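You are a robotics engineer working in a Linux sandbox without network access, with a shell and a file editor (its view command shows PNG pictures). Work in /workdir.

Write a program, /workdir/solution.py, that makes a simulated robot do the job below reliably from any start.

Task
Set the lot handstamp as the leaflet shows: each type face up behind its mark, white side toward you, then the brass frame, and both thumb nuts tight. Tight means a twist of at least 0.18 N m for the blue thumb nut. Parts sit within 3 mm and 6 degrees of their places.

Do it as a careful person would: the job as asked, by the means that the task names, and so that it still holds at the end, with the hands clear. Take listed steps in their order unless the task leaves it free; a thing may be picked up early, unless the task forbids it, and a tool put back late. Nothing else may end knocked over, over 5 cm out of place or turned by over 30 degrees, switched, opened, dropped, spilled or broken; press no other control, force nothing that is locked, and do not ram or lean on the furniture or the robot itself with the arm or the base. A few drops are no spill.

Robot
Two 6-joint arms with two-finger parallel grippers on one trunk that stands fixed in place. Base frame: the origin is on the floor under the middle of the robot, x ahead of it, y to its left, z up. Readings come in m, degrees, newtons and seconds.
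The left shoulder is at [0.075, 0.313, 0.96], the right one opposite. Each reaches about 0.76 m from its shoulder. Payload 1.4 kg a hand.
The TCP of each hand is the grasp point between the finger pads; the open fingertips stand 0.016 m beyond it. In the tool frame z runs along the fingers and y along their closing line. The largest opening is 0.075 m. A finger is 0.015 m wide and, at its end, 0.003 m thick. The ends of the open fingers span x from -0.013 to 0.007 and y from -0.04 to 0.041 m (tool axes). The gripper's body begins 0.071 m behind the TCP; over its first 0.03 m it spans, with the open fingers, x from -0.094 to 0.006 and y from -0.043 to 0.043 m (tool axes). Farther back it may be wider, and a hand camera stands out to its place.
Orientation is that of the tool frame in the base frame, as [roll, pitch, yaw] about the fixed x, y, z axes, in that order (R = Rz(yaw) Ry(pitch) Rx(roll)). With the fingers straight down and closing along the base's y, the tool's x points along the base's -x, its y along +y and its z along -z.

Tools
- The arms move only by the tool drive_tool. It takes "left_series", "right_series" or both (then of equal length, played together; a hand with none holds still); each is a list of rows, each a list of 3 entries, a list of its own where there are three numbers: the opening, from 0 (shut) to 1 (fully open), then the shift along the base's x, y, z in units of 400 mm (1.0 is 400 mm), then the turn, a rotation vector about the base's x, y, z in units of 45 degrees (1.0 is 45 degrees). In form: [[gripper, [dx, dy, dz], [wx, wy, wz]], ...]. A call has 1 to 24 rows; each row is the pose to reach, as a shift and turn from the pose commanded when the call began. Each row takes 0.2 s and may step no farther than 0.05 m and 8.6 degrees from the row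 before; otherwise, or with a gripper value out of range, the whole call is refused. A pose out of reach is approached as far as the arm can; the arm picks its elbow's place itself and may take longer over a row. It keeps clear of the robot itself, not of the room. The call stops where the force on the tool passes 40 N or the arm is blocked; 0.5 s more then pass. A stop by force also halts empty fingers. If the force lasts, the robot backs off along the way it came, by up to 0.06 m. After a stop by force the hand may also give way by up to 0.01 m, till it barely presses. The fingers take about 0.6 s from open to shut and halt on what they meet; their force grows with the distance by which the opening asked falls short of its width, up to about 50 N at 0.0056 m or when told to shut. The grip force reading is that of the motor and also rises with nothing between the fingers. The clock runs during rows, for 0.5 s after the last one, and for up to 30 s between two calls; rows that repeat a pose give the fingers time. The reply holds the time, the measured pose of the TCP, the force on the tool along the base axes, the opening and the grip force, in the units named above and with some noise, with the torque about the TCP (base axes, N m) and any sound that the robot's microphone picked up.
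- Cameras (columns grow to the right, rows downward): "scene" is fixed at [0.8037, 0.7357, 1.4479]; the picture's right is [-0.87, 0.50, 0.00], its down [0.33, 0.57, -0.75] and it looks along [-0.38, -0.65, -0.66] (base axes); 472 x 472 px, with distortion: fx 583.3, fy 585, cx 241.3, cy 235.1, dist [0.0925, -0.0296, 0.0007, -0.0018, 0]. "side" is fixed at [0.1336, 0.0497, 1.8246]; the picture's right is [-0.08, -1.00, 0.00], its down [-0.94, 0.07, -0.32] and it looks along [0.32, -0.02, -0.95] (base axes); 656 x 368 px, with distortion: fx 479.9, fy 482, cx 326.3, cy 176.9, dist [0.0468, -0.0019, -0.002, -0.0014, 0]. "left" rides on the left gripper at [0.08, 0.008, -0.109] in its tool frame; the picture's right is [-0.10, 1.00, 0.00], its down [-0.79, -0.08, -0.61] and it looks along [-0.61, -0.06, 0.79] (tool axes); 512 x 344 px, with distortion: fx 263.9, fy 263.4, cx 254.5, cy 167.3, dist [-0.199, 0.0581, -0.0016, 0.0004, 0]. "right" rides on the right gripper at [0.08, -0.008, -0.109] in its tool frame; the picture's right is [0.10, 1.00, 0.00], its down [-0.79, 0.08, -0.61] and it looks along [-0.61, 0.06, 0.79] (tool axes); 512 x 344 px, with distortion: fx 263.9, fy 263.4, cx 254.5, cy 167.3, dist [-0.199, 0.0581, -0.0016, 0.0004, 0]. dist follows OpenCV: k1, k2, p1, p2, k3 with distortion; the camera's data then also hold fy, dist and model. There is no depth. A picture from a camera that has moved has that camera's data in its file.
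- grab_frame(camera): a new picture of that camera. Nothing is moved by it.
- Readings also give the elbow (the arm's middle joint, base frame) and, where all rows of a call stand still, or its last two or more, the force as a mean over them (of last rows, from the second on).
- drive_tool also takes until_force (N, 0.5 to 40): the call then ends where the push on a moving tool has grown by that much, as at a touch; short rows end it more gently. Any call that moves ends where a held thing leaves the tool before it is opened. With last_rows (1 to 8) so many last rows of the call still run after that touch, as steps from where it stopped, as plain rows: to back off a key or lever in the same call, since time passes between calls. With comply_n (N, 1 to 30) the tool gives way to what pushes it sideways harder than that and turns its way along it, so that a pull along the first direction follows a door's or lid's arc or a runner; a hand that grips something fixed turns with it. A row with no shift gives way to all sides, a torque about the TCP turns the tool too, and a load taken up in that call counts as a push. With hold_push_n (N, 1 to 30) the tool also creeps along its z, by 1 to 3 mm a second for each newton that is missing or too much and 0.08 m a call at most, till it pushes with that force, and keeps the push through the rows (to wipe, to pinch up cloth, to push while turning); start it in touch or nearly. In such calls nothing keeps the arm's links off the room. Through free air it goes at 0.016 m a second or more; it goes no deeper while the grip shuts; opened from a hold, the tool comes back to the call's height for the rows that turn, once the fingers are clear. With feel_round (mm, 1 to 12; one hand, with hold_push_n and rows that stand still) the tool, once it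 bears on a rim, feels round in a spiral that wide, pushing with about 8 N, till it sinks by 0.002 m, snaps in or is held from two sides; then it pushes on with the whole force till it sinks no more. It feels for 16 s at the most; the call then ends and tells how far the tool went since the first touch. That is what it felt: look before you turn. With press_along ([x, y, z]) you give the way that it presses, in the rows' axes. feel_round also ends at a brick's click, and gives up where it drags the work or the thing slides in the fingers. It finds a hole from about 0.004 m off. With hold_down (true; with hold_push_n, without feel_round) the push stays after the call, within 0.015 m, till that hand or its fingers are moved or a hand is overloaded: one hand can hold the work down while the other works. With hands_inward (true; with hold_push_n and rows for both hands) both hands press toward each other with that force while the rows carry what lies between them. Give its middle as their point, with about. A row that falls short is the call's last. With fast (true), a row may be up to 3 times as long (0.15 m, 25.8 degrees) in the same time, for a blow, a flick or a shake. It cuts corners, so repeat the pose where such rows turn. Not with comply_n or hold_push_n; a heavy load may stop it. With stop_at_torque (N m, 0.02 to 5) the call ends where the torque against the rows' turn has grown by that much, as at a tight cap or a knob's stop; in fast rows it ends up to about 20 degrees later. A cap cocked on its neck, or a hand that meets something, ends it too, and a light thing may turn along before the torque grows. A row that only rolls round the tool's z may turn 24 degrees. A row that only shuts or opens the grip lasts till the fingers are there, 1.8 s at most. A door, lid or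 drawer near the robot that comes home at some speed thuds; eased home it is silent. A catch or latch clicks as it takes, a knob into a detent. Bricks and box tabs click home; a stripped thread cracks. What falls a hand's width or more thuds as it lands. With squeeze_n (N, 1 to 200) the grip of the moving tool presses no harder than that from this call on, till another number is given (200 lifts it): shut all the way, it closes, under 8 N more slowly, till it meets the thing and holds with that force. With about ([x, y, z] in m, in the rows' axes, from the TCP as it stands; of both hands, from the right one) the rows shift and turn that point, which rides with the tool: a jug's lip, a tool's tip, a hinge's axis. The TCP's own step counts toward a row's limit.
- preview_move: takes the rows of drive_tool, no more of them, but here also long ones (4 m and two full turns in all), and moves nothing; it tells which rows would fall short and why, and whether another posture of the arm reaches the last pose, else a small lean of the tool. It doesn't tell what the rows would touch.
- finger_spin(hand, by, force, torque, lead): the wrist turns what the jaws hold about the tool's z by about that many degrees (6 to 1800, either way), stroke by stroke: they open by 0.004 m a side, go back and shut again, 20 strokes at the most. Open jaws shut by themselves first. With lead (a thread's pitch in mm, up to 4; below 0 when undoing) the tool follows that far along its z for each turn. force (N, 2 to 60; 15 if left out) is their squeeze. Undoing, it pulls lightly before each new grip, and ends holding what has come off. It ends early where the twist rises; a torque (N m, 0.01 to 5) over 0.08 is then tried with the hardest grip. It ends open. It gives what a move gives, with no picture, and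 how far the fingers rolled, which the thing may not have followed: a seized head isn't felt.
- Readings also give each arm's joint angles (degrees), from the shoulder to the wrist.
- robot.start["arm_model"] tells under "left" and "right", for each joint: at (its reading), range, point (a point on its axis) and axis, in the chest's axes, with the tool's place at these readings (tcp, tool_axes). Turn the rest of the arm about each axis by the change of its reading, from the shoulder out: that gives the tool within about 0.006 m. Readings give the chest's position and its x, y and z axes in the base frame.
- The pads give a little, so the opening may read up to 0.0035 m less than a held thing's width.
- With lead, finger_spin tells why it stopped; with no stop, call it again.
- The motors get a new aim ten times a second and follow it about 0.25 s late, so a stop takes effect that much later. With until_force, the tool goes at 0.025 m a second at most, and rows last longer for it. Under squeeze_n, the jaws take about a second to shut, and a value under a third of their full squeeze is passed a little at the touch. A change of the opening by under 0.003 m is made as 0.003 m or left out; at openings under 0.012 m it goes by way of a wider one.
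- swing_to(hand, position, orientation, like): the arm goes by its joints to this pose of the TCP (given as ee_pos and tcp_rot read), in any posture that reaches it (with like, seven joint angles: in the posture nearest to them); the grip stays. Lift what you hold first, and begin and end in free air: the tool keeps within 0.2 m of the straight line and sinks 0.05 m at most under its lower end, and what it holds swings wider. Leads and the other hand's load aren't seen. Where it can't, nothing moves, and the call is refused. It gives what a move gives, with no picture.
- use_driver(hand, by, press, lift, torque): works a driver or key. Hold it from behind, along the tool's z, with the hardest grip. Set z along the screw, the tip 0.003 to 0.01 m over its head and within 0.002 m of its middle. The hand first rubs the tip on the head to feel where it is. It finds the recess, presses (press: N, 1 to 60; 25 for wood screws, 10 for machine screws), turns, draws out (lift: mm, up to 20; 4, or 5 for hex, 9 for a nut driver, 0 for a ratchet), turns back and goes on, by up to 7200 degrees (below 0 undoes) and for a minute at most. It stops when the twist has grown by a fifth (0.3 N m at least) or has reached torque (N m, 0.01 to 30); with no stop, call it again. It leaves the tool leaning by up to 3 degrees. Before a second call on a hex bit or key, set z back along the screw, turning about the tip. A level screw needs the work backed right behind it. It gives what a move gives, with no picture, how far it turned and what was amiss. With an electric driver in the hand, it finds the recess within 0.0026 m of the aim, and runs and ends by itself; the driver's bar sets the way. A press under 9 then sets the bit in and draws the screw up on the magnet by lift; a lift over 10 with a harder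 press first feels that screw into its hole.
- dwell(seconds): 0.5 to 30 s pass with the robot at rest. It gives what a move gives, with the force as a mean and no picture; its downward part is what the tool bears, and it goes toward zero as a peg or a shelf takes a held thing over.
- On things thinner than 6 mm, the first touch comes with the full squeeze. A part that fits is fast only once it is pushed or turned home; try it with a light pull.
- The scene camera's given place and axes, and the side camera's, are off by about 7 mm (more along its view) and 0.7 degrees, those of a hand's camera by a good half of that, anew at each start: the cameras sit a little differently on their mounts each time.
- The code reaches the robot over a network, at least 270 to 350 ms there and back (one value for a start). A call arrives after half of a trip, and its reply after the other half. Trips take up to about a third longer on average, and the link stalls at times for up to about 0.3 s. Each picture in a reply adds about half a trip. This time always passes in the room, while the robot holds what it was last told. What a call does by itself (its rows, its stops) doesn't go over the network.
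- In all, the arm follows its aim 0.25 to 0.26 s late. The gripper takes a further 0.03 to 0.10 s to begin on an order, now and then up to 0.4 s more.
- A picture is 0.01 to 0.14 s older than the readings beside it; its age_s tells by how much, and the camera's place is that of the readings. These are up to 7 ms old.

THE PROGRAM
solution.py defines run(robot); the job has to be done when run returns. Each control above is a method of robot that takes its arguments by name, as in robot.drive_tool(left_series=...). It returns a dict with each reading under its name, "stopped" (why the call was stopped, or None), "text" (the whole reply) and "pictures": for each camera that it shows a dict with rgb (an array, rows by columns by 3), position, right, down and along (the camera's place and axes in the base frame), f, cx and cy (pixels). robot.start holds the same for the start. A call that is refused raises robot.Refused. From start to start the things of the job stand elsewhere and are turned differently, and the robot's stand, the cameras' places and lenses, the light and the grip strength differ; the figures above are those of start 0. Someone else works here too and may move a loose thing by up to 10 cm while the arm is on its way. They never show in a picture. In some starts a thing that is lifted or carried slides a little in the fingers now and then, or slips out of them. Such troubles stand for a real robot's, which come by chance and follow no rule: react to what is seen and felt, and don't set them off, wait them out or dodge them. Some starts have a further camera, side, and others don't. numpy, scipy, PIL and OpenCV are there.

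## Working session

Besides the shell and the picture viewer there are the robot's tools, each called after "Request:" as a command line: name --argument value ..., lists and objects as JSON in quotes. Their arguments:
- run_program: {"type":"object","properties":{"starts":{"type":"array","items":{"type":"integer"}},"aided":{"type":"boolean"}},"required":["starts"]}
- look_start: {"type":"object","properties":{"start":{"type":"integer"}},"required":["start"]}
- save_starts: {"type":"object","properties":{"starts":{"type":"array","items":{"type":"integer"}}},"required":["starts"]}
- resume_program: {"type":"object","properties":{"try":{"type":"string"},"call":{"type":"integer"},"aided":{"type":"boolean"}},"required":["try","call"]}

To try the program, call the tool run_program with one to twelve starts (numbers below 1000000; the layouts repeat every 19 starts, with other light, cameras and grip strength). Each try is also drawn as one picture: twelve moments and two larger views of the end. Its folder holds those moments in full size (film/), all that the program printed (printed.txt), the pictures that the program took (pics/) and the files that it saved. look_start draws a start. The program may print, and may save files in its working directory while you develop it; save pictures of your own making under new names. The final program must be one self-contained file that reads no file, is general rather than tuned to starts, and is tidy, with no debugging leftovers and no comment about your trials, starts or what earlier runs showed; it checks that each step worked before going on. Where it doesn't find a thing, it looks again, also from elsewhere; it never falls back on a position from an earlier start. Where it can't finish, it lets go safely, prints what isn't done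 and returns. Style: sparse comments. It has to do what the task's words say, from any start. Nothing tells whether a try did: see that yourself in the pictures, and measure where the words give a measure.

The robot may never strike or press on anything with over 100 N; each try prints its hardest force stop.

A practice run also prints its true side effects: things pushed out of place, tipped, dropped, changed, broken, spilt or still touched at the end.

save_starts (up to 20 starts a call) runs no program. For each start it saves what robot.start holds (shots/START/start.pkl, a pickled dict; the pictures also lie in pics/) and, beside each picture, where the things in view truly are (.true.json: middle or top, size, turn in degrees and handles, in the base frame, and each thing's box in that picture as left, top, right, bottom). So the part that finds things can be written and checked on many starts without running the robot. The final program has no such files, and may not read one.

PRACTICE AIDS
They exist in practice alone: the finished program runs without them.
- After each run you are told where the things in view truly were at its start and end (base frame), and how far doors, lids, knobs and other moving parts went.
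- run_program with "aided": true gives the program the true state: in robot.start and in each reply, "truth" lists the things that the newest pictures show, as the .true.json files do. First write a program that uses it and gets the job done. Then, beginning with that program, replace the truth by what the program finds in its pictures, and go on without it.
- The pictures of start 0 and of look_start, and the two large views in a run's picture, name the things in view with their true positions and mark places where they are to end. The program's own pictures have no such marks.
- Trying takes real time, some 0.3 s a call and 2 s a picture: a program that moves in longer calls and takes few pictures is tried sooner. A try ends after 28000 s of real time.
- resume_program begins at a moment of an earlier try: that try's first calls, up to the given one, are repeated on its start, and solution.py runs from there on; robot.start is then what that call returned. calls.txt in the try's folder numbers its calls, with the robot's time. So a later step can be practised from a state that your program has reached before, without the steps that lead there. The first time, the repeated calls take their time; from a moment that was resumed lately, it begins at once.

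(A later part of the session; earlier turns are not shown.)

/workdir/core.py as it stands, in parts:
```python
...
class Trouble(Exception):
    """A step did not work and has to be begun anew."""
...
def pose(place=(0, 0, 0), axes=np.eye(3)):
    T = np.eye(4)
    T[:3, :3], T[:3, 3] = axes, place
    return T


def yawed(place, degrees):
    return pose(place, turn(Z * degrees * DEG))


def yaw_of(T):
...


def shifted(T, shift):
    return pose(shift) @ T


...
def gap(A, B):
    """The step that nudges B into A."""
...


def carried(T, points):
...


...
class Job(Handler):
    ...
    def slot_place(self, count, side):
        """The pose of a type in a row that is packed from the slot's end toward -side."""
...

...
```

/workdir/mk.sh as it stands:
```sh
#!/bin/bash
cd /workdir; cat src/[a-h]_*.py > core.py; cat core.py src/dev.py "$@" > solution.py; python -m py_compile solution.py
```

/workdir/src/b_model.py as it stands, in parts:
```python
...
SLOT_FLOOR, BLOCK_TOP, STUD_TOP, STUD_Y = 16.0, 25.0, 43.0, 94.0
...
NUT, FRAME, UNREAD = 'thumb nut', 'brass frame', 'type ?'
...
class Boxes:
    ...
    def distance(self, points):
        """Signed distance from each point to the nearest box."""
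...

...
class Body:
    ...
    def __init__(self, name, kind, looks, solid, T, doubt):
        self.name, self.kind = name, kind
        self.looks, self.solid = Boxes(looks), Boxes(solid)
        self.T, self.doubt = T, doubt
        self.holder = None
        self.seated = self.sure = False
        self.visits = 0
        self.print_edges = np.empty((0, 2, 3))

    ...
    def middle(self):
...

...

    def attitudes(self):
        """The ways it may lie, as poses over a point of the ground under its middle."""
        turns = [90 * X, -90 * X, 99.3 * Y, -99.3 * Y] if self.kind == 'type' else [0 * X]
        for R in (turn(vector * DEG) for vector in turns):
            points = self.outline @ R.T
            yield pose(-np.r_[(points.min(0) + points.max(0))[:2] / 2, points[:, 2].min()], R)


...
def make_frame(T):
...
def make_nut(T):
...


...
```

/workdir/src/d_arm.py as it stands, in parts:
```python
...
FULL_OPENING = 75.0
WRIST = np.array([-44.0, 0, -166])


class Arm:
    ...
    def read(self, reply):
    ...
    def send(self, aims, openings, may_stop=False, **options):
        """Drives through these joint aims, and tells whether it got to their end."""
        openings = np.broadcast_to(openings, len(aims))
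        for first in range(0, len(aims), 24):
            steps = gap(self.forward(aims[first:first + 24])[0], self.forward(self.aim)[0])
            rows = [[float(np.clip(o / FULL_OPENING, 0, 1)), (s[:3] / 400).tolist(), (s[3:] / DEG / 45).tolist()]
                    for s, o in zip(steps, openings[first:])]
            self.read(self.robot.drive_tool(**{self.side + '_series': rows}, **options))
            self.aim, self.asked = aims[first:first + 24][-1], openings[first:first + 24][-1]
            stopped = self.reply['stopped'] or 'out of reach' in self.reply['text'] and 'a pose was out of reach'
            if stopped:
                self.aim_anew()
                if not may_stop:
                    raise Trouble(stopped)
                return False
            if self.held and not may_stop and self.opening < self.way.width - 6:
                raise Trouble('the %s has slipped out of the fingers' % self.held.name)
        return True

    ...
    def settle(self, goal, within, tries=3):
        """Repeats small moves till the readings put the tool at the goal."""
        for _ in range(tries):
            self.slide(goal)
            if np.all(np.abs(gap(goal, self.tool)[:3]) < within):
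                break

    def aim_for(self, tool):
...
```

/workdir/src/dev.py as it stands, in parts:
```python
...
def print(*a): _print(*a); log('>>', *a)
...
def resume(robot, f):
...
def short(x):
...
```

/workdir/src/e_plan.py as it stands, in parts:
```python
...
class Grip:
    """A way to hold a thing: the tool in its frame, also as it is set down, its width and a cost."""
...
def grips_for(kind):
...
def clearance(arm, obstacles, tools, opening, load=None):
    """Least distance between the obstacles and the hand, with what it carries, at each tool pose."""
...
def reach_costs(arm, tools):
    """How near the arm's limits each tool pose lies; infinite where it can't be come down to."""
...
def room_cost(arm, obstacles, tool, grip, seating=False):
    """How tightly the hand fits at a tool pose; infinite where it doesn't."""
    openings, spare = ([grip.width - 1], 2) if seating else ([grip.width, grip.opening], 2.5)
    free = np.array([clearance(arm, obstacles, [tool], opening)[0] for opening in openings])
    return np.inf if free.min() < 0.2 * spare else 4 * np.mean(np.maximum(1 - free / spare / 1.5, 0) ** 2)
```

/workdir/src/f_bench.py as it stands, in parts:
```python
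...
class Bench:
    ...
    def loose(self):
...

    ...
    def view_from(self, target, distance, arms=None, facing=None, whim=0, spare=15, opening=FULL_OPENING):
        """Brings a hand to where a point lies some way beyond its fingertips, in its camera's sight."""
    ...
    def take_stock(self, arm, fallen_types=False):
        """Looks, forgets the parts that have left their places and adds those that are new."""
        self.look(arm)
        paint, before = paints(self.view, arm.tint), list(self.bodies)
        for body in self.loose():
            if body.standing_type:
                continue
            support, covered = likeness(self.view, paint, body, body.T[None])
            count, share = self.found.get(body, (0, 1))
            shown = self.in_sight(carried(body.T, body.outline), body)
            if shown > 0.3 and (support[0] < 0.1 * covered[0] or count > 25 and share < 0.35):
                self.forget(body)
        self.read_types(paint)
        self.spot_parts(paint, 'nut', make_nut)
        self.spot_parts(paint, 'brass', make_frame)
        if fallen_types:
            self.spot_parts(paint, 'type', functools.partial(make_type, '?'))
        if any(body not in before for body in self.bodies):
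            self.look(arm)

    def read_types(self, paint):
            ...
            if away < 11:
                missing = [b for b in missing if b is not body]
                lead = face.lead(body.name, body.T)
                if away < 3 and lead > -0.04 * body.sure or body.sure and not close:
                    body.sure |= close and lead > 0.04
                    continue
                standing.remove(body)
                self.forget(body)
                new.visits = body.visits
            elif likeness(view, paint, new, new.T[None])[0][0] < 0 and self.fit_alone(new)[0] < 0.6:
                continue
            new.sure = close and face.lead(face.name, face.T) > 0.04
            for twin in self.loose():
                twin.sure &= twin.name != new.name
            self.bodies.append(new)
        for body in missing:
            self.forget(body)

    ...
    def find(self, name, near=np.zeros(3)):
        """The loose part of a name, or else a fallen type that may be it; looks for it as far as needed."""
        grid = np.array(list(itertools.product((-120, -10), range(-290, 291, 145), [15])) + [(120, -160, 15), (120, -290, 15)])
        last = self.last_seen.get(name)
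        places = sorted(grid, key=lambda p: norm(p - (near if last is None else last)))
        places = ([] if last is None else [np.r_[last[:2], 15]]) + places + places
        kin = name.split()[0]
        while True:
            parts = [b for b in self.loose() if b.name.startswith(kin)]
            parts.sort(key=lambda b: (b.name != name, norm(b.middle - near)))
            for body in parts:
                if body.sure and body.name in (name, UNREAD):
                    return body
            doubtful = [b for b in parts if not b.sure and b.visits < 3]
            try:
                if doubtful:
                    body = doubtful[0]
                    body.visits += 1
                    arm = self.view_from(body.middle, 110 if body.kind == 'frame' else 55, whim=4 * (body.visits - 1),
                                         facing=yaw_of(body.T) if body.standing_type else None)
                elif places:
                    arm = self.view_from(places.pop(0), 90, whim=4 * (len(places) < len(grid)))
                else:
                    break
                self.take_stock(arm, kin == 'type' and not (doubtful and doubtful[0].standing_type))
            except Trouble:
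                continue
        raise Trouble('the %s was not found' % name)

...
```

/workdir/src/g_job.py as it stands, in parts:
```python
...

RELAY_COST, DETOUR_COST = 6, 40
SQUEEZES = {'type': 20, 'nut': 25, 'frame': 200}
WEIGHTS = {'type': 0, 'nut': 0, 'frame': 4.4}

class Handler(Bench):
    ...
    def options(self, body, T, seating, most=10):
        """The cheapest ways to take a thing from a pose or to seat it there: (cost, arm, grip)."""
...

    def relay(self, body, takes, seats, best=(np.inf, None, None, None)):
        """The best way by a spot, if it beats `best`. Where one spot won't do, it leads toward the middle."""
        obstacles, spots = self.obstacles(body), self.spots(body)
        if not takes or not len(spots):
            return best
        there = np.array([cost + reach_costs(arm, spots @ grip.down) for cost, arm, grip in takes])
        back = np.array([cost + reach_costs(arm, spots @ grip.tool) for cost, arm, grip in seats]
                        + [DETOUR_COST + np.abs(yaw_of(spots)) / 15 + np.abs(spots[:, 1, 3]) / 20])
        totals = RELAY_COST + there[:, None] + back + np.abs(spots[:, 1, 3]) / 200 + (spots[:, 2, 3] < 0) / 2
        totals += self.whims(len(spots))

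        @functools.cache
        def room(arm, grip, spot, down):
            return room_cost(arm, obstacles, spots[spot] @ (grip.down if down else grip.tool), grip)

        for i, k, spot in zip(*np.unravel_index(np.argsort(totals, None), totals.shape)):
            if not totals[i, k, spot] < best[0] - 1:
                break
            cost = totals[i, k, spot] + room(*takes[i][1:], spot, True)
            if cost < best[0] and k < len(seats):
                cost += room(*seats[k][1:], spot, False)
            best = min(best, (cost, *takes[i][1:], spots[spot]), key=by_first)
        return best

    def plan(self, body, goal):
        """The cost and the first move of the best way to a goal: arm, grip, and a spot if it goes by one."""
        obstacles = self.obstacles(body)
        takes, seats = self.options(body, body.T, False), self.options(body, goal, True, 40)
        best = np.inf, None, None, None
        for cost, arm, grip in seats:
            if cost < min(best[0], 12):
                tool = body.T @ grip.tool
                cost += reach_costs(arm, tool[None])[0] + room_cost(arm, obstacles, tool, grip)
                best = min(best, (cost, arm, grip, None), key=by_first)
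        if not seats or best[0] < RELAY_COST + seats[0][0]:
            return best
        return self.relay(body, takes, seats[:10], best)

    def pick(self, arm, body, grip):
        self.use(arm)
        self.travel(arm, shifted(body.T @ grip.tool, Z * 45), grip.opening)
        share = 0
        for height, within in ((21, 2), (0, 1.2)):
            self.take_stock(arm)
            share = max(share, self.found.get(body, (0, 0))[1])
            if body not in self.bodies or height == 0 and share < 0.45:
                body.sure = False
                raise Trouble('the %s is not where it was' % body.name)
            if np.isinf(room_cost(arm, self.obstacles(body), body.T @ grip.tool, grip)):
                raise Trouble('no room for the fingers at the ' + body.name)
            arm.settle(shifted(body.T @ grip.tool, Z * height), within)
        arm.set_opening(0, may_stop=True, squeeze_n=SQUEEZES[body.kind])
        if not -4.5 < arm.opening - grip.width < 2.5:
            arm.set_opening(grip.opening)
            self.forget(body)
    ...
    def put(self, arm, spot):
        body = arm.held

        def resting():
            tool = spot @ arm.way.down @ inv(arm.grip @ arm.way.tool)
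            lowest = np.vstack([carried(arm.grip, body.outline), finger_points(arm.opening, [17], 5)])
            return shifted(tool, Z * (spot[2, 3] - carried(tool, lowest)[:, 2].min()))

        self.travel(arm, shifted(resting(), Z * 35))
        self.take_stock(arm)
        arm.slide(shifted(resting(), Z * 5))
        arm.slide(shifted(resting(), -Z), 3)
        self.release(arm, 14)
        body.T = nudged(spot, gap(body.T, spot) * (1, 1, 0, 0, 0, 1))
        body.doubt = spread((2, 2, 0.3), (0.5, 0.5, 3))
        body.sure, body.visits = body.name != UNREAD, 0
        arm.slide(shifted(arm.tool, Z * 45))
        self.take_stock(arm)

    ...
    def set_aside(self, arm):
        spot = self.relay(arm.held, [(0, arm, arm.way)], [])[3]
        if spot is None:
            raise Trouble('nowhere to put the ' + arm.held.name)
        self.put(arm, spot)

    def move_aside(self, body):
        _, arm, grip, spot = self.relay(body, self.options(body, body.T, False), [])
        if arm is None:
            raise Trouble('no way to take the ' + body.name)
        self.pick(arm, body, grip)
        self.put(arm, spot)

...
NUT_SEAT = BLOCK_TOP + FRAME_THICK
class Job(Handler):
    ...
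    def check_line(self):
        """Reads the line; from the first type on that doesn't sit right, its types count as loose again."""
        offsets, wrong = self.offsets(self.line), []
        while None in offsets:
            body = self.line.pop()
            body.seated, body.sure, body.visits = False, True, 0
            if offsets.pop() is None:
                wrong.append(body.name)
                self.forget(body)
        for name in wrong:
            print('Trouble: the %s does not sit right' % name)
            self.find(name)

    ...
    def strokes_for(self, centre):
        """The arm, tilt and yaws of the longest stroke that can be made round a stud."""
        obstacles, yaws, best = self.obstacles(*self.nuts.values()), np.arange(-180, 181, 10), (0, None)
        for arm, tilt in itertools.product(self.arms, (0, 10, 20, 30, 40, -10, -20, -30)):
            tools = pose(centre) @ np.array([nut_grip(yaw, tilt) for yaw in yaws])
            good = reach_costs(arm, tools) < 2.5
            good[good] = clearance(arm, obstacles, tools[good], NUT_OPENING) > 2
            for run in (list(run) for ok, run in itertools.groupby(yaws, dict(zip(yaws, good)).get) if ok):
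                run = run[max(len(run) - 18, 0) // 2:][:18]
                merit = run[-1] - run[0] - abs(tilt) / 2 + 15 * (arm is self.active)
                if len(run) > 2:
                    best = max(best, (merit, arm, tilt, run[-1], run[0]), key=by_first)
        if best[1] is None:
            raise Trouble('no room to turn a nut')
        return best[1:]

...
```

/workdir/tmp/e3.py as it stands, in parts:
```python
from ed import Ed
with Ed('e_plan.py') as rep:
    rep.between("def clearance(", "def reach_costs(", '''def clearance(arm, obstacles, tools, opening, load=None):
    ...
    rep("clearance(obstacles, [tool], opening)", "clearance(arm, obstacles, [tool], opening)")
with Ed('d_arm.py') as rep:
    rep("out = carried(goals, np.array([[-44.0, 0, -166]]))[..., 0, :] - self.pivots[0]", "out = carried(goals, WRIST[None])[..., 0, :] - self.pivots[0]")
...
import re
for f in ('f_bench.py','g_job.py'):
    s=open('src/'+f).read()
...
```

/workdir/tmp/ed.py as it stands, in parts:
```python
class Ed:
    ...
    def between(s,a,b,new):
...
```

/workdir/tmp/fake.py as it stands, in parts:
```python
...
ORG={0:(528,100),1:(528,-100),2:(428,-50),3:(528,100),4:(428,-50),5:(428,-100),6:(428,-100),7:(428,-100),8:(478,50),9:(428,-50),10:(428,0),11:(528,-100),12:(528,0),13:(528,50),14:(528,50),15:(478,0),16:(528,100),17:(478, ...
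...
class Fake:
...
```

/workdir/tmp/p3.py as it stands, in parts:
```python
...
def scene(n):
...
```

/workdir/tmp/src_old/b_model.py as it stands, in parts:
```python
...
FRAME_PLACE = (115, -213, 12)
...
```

```bash
cd /workdir && PYTHONPATH=tmp python - <<'E'
from ed import Ed
with Ed('e_plan.py') as rep:
    rep("""    openings, spare = ([grip.width - 1], 2) if seating else ([grip.width, grip.opening], 2.5)
    free = np.array([clearance(arm, obstacles, [tool], opening)[0] for opening in openings])
    return np.inf if free.min() < 0.2 * spare else 4 * np.mean(np.maximum(1 - free / spare / 1.5, 0) ** 2)""",
"""    openings = [grip.width - 1] if seating else [grip.width, grip.opening]
    free = np.array([clearance(arm, obstacles, [tool], opening)[0] for opening in openings])
    least = 1.5 if seating and grip.width < 20 else 0.4
    return np.inf if free.min() < least else 4 * np.mean(np.maximum(1 - free / 3.75, 0) ** 2)""")
with Ed('d_arm.py') as rep:
    rep("""            stopped = self.reply['stopped'] or 'out of reach' in self.reply['text'] and 'a pose was out of reach'
""","""            stopped = self.reply['stopped'] or next((why for sign, why in MISHAPS if sign in self.reply['text']), None)
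""")
    rep("WRIST = np.array([-44.0, 0, -166])\n","WRIST = np.array([-44.0, 0, -166])\nMISHAPS = ('out of reach', 'a pose was out of reach'), ('leant on', 'the arm touched something')\n")
    rep("""            if np.all(np.abs(gap(goal, self.tool)[:3]) < within):
                break
""","""            miss = np.abs(gap(goal, self.tool)[:3]).max()
            if miss < within:
                break
            if miss > 9:
                raise Trouble('something holds the %s hand back' % self.side)
""")
with Ed('b_model.py') as rep:
    rep("        self.visits = 0\n","")
    rep("    def attitudes(self):", """    def poses_alike(self):
        step = {'type': 360, 'frame': 180, 'nut': 30}[self.kind]
        return self.T @ np.array([yawed((0, 0, 0), yaw) for yaw in range(0, 360, step)])

    def attitudes(self):""")
with Ed('f_bench.py') as rep:
    rep("                new.visits = body.visits\n","")
    rep.between("        kin = name.split()[0]\n","        raise Trouble('the %s was not found' % name)", """        kin, visited = name.split()[0], []

        def visits(body):
            return sum(norm(body.middle - place) < 15 for place in visited)

        for _ in range(70):
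            parts = [b for b in self.loose() if b.name.startswith(kin)]
            parts.sort(key=lambda b: (b.name != name, norm(b.middle - near)))
            for body in parts:
                if body.sure and body.name in (name, UNREAD):
                    return body
            body = next((b for b in parts if not b.sure and visits(b) < 3), None)
            if not body and not places:
                break
            with contextlib.suppress(Trouble):
                if body:
                    visited.append(body.middle)
                    arm = self.view_from(body.middle, 110 if body.kind == 'frame' else 55, whim=4 * (visits(body) - 1),
                                         facing=yaw_of(body.T) if body.standing_type else None)
                else:
                    arm = self.view_from(places.pop(0), 90, whim=4 * (len(places) < len(grid)))
                self.take_stock(arm, kin == 'type' and not (body and body.standing_type))
""")
    rep("""            if shown > 0.3 and (support[0] < 0.1 * covered[0] or count > 25 and share < 0.35):""",
        """            if shown > 0.3 and (support[0] < 0.1 * covered[0] or count > 20 and share < 0.4 and not body.sure
                                or count > 25 and share < 0.2):""")
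with Ed('g_job.py') as rep:
    rep("        body.sure, body.visits = body.name != UNREAD, 0\n","        body.sure = body.name != UNREAD\n")
    rep("            body.seated, body.sure, body.visits = False, True, 0\n","            body.seated, body.sure = False, True\n")
    rep("RELAY_COST, DETOUR_COST = 6, 40\n","RELAY_COST, DETOUR_COST = 6, 40\nNO_WAY = np.inf, None, None, None\n")
    rep.between("    def relay(self, body, takes","        there = np.array(", '''    def relay(self, body, takes, seats, spots, best=NO_WAY):
        """The best way by a spot, if it beats `best`. Where one spot won't do, it leads toward the middle."""
        obstacles = self.obstacles(body)
        if not takes or not len(spots):
            return best
''')
    rep.between("    def plan(self, body, goal):","    def pick(self", '''    def by_spot(self, body, takes, seats=(), best=NO_WAY):
        """Like `relay`; a fallen type that can't be stood up at once is laid down where it can."""
        spots = self.spots(body)
        best = self.relay(body, takes, seats, spots, best)
        if best is not NO_WAY or body.kind != 'type' or body.standing_type or not len(spots):
            return best
        attitude = max(body.attitudes(), key=lambda T: T[2, :3] @ body.T[2, :3])
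        rightings = [(reach_costs(arm, spots @ grip.down).min(), arm, grip) for arm in self.arms
                     for grip in grips_for('type') if not grip.seats and (attitude @ grip.tool)[2, 2] < -0.6]
        takes = [(cost, arm, Grip(grip.tool, grip.width, 0)) for cost, arm, grip in takes]
        return self.relay(body, takes, rightings, spots @ attitude)

    def plan(self, body, goal):
        """The cost and the first move of the best way to a goal: arm, grip, and a spot if it goes by one."""
        obstacles, poses = self.obstacles(body), body.poses_alike()
        seats, best, chosen = self.options(body, goal, True, 40), NO_WAY, body.T
        for seat_cost, arm, grip in seats:
            if seat_cost > min(best[0], 12):
                break
            for cost, T in zip(seat_cost + reach_costs(arm, poses @ grip.tool), poses):
                if cost < best[0] and (cost := cost + room_cost(arm, obstacles, T @ grip.tool, grip)) < best[0]:
                    best, chosen = (cost, arm, grip, None), T
        if seats and best[0] > RELAY_COST + seats[0][0]:
            takes = self.options(body, body.T, False, 10 if body.T[2, 2] > 0.9 else 40)
            best = self.by_spot(body, takes, seats[:10], best)
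        if best[3] is None:
            body.T = chosen
        return best

''')
    rep("""        share = 0
        for height, within in ((21, 2), (0, 1.2)):
            self.take_stock(arm)
            share = max(share, self.found.get(body, (0, 0))[1])
            if body not in self.bodies or height == 0 and share < 0.45:
""","""        share = 0
        for height, within in ((21, 2), (0, 1.2)):
            self.take_stock(arm)
            share = max(share - 0.1, self.found.get(body, (0, 0))[1])
            if body not in self.bodies or height == 0 and share < 0.4:
""")
    rep("""            return shifted(tool, Z * (spot[2, 3] - carried(tool, lowest)[:, 2].min()))""",
        """            return shifted(tool, Z * (carried(spot, body.outline)[:, 2].min() - carried(tool, lowest)[:, 2].min()))""")
    rep("        spot = self.relay(arm.held, [(0, arm, arm.way)], [])[3]\n        if spot is None:\n            raise Trouble('nowhere to put the ' + arm.held.name)\n",
        "        _, _, grip, spot = self.by_spot(arm.held, [(0, arm, arm.way)])\n        if spot is None:\n            raise Trouble('nowhere to put the ' + arm.held.name)\n        arm.way = grip\n")
    rep("self.relay(body, self.options(body, body.T, False), [])","self.by_spot(body, self.options(body, body.T, False, 40))")
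    rep("        obstacles, yaws, best = self.obstacles(*self.nuts.values()), np.arange(-180, 181, 10), (0, None)\n",
        "        obstacles = self.obstacles(self.block, self.frame, *self.nuts.values())\n        yaws, best = np.arange(-180, 181, 10), (0, None)\n")
E
./mk.sh; cat > tmp/p7.py <<'E'
exec(open('/workdir/tmp/p3.py').read().split("if __name__")[0])
for n in (0,1,2,5,8,10,12,13,15):
    j=scene(n); j.frame=j.bodies[-1]
    print(ORG[n],end=' ')
    for stud in (94,-94):
        j.active=None
        try: print(short(j.strokes_for(np.array([0,stud,NUT_SEAT]))),end=' ')
        except Trouble as t: print(t,end=' ')
        for p in ((25,-195),(36,-261)):
            b=make_nut(yawed((*p,0),17)); j.bodies.append(b); t=time.time()
            print(short(j.plan(b,pose((0,stud,39)))),'%.1fs'%(time.time()-t),end=' '); j.bodies.remove(b)
    j.bodies.remove(j.frame); b=make_frame(yawed(FRAME_PLACE,180)); j.bodies.append(b)
    print('FRAME',short(j.plan(b,pose(Z*BLOCK_TOP))))
E
python tmp/p7.py
```

```text
Traceback (most recent call last):
  File "/workdir/tmp/p7.py", line 4, in <module>
    print(ORG[n],end=' ')
    ~~~~~^^^^^^^^^^^^^^^^
TypeError: print() got an unexpected keyword argument 'end'
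```

```bash
cd /workdir && echo "print=_print" >> tmp/fake.py && python tmp/p7.py
```

```text
(528, 100) (left 10 70 -100) (4.7 left y60 t40 c3.3 None) 0.6s (8.8 right y30 t20 c0.8 [-56.0 -40.0 0.0 | 0.0 0.0 0.0]) 0.8s (left 40 30 -90) (2.9 right y0 t30 c1.9 None) 0.2s (2.9 right y0 t30 c1.9 None) 0.2s FRAME (21.6 right y90 t35 c7.9 [-125.0 0.0 -12.0 | 0.0 0.0 -10.0])
(528, -100) (left 40 30 -90) (2.9 right y150 t20 c0.8 None) 0.2s (2.9 right y150 t20 c0.8 None) 0.2s (right 10 100 -70) (0.2 right y120 t0 c0.0 None) 0.1s (0.7 right y120 t10 c0.2 None) 0.3s FRAME (15.2 right y90 t18 c6.0 [-125.0 0.0 -12.0 | 0.0 0.0 10.0])
(428, -50) (left 10 50 -120) (0.3 right y150 t0 c0.0 None) 0.3s (0.3 right y150 t0 c0.0 None) 0.3s (right 10 110 -60) (0.2 right y90 t0 c0.0 None) 0.2s (0.2 right y90 t0 c0.0 None) 0.2s FRAME (0.3 right y90 t0 c0.0 None)
(428, -100) (left 10 50 -120) (0.2 right y120 t0 c0.0 None) 0.2s (0.2 right y120 t0 c0.0 None) 0.2s (right 10 100 -70) (0.2 right y90 t0 c0.0 None) 0.2s (0.2 right y90 t0 c0.0 None) 0.2s FRAME (0.3 right y90 t0 c0.0 None)
(478, 50) (left 10 60 -110) (4.7 left y-30 t40 c3.3 None) 0.7s (4.7 right y60 t40 c3.3 None) 0.7s (right 10 110 -60) (0.2 right y-60 t0 c0.0 None) 0.1s (0.2 right y-60 t0 c0.0 None) 0.1s FRAME (13.3 right y-90 t10 c3.3 [-125.0 -160.0 -12.0 | 0.0 0.0 10.0])
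(428, 0) (left 10 60 -110) (1.7 right y60 t20 c0.8 None) 0.5s (1.7 right y60 t20 c0.8 None) 0.5s (right 10 110 -60) (0.2 right y90 t0 c0.0 None) 0.2s (0.2 right y90 t0 c0.0 None) 0.2s FRAME (0.9 right y90 t10 c0.2 None)
(528, 0) (left 20 50 -100) (4.7 right y60 t40 c3.3 None) 0.6s (4.7 right y60 t40 c3.3 None) 0.6s (right 20 100 -50) (0.9 right y-90 t10 c0.2 None) 0.2s (0.7 right y-90 t10 c0.2 None) 0.1s FRAME (22.9 right y-90 t18 c6.0 [-125.0 -80.0 -12.0 | 0.0 0.0 10.0])
(528, 50) (left 10 60 -110) (8.4 right y60 t20 c0.8 [-56.0 0.0 0.0 | 0.0 0.0 0.0]) 1.1s (8.4 right y60 t20 c0.8 [-56.0 0.0 0.0 | 0.0 0.0 0.0]) 1.1s (right 40 100 -40) (1.6 right y30 t20 c0.8 None) 0.1s (1.6 right y30 t20 c0.8 None) 0.1s FRAME (21.6 right y90 t27 c6.8 [-125.0 0.0 -12.0 | 0.0 0.0 -10.0])
(478, 0) (left 10 60 -110) (2.9 right y60 t30 c1.9 None) 0.6s (2.9 right y60 t30 c1.9 None) 0.6s (right 10 110 -60) (0.2 right y90 t0 c0.0 None) 0.2s (0.2 right y90 t0 c0.0 None) 0.1s FRAME (14.1 right y-90 t7 c2.3 [-125.0 -120.0 -12.0 | 0.0 0.0 10.0])
```

```bash
cd /workdir && cat > tmp/p8.py <<'E'
exec(open('/workdir/tmp/fake.py').read())
j=resume(Fake(108),'037_start108/c320.ck')
print([short(b) for b in j.loose()])
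b=[b for b in j.loose() if b.name==UNREAD and b.sure][0]
for x in j.loose():
    if x.name==UNREAD and x is not b: j.bodies.remove(x)
goal=j.slot_place(len(j.line),j.side)
def chain(b):
    out=[]
    for k in range(5):
        t=time.time(); p=j.plan(b,goal); out.append(short(p)+' %.1fs'%(time.time()-t))
        if p[3] is None: break
        b.T=p[3]
    return out
print(short(b),*chain(b),sep='\n   ')
rng=np.random.default_rng(1); ok=0
for k in range(16):
    A=list(b.attitudes())[rng.integers(4)]
    while True:
        b.T=yawed((rng.uniform(-60,45),rng.uniform(-300,300),0),rng.uniform(0,360))@A
        if j.obstacles(b).distance(carried(b.T,b.outline)+0.6*Z).min()>0: break
    print(b.middle,b.T[:3,2],*chain(b),sep='\n   ')
E
python tmp/p8.py
```

```text
['type E[-45.1 261.1 -0.0 | -0.3 0.0 -0.0]', 'type 5[16.8 304.9 0.4 | -0.5 0.0 0.6]', 'type 3[17.0 261.0 0.1 | -0.3 0.3 0.0]', 'type F[-45.3 -172.4 0.0 | 1.0 0.1 -0.6]', 'type 1[-45.1 -217.5 -0.2 | -1.0 -0.1 -0.2]', 'thumb nut[12.0 -206.0 -0.6 | -0.3 -0.9 14.7]', 'thumb nut[24.9 -265.3 -0.3 | -0.3 -1.1 -18.2]', 'brass frame[115.3 -213.3 11.6 | 0.0 0.4 0.2]', 'type ?[2.0 278.4 7.2 | -88.4 1.2 -0.5]', 'type ?[-40.4 304.4 14.5 | -0.5 102.3 0.2]']Traceback (most recent call last):
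  File "/workdir/tmp/p8.py", line 4, in <module>
    b=[b for b in j.loose() if b.name==UNREAD and b.sure][0]
      ~~~~~~~~~~~~~~~~~~~~~~~~~~~~~~~~~~~~~~~~~~~~~~~~~~~^^^
IndexError: list index out of range
```

```bash
cd /workdir && sed -i 's/b.name==UNREAD and b.sure\]\[0\]/b.name==UNREAD][-1]/' tmp/p8.py && python tmp/p8.py
```

```text
['type E[-45.1 261.1 -0.0 | -0.3 0.0 -0.0]', 'type 5[16.8 304.9 0.4 | -0.5 0.0 0.6]', 'type 3[17.0 261.0 0.1 | -0.3 0.3 0.0]', 'type F[-45.3 -172.4 0.0 | 1.0 0.1 -0.6]', 'type 1[-45.1 -217.5 -0.2 | -1.0 -0.1 -0.2]', 'thumb nut[12.0 -206.0 -0.6 | -0.3 -0.9 14.7]', 'thumb nut[24.9 -265.3 -0.3 | -0.3 -1.1 -18.2]', 'brass frame[115.3 -213.3 11.6 | 0.0 0.4 0.2]', 'type ?[2.0 278.4 7.2 | -88.4 1.2 -0.5]', 'type ?[-40.4 304.4 14.5 | -0.5 102.3 0.2]']
type ?[-40.4 304.4 14.5 | -0.5 102.3 0.2]
   (15.1 left y0 t120 c0.0 [-120.6 14.8 1.3 | 51.4 89.1 -43.7]) 6.4s
   (18.1 right y180 t55 c9.0 [-56.0 0.0 0.0 | 0.0 0.0 -30.0]) 0.5s
   (2.7 left y90 t10 c1.2 None) 0.1s
[  40.1 -212.6    6.9]
   [0.3 0.9 0. ]
   (inf None None None) 1.1s
[-45.5 -56.8  10.3]
   [ 0.3  0.9 -0.2]
   (15.6 right y0 t135 c0.0 [-120.6 -14.8 1.3 | -51.4 89.1 43.7]) 6.3s
   (18.4 left y0 t65 c9.0 [-56.0 0.0 0.0 | 0.0 0.0 -30.0]) 0.5s
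   (2.7 left y90 t10 c1.2 None) 0.1s
[  17.4 -131.6   10.3]
   [-1.   0.1 -0.2]
   (inf None None None) 1.9s
[41.2 10.4  6.9]
   [-0.7  0.7  0. ]
   (inf None None None) 1.1s
[-56.1  16.2   6.9]
   [-0.3 -1.   0. ]
   (16.5 right y-90 t40 c4.3 [-112.0 0.0 -12.0 | -0.0 -0.0 -120.0]) 0.6s
   (4.0 left y90 t0 c1.0 None) 0.1s
[-52.6  83.7  10.3]
   [ 0.6 -0.8 -0.2]
   (15.8 left y0 t135 c0.0 [-120.6 14.8 1.3 | 51.4 89.1 -43.7]) 6.5s
   (18.1 right y180 t55 c9.0 [-56.0 0.0 0.0 | 0.0 0.0 -30.0]) 0.5s
   (2.7 left y90 t10 c1.2 None) 0.1s
[ -5.6 151.2   6.9]
   [ 0.8 -0.6  0. ]
   (15.5 left y-90 t100 c0.0 [-47.1 15.4 6.9 | 87.8 -23.5 -23.5]) 4.7s
   (15.0 right y90 t40 c4.3 [-112.0 40.0 -12.0 | -0.0 -0.0 -150.0]) 1.0s
   (2.2 left y90 t10 c1.2 None) 0.1s
[-59.5  86.1  10.3]
   [-0.2 -1.  -0.2]
   (15.7 right y180 t50 c6.2 [-112.0 0.0 -12.0 | 0.0 0.0 -30.0]) 0.6s
   (2.1 left y90 t10 c1.2 None) 0.1s
[   2.7 -285.7    6.9]
   [ 0.9 -0.5  0. ]
   (inf None None None) 1.0s
[   9.2 -151.3   10.3]
   [-0.1  1.  -0.2]
   (15.1 right y0 t115 c0.0 [-103.4 -14.8 1.3 | -51.4 -89.1 -43.7]) 6.5s
   (16.0 left y0 t50 c6.2 [-112.0 40.0 -12.0 | -0.0 -0.0 -150.0]) 0.5s
   (2.2 left y90 t10 c1.2 None) 0.1s
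[ -58.2 -143.1   10.3]
   [ 0.9 -0.5 -0.2]
   (15.8 left y180 t130 c0.0 [-120.6 -14.8 1.3 | -99.2 -57.3 -84.3]) 6.7s
   (17.9 left y180 t65 c9.0 [-56.0 0.0 0.0 | 0.0 0.0 150.0]) 0.5s
   (2.2 left y90 t10 c1.2 None) 0.1s
[  45.6 -154.     6.9]
   [1. 0. 0.]
   (15.4 right y-90 t115 c0.0 [-64.9 -15.4 6.9 | 29.6 110.4 110.4]) 4.7s
   (17.6 left y90 t65 c9.0 [-56.0 -40.0 0.0 | 0.0 0.0 120.0]) 0.4s
   (2.1 left y90 t10 c1.2 None) 0.1s
[-46.9 -75.1   6.9]
   [-0.5 -0.9  0. ]
   (inf None None None) 1.0s
[  -7.4 -252.8    6.9]
   [0.1 1.  0. ]
   (23.0 right y90 t60 c9.0 [-112.0 40.0 -12.0 | -0.0 -0.0 -150.0]) 0.4s
   (2.2 left y90 t10 c1.2 None) 0.1s
[-45.8   2.3  10.3]
   [ 0.2 -1.  -0.2]
   (16.1 left y0 t135 c0.0 [-120.6 14.8 1.3 | 51.4 89.1 -43.7]) 5.9s
   (18.1 right y180 t55 c9.0 [-56.0 0.0 0.0 | 0.0 0.0 -30.0]) 0.5s
   (2.7 left y90 t10 c1.2 None) 0.1s
[  38.7 -180.2    6.9]
   [-0.1 -1.   0. ]
   (18.9 right y90 t55 c9.0 [-112.0 40.0 -12.0 | -0.0 -0.0 -150.0]) 0.5s
   (2.2 left y90 t10 c1.2 None) 0.1s
```

```bash
cd /workdir && ./mk.sh
```

```text
(no output)
```

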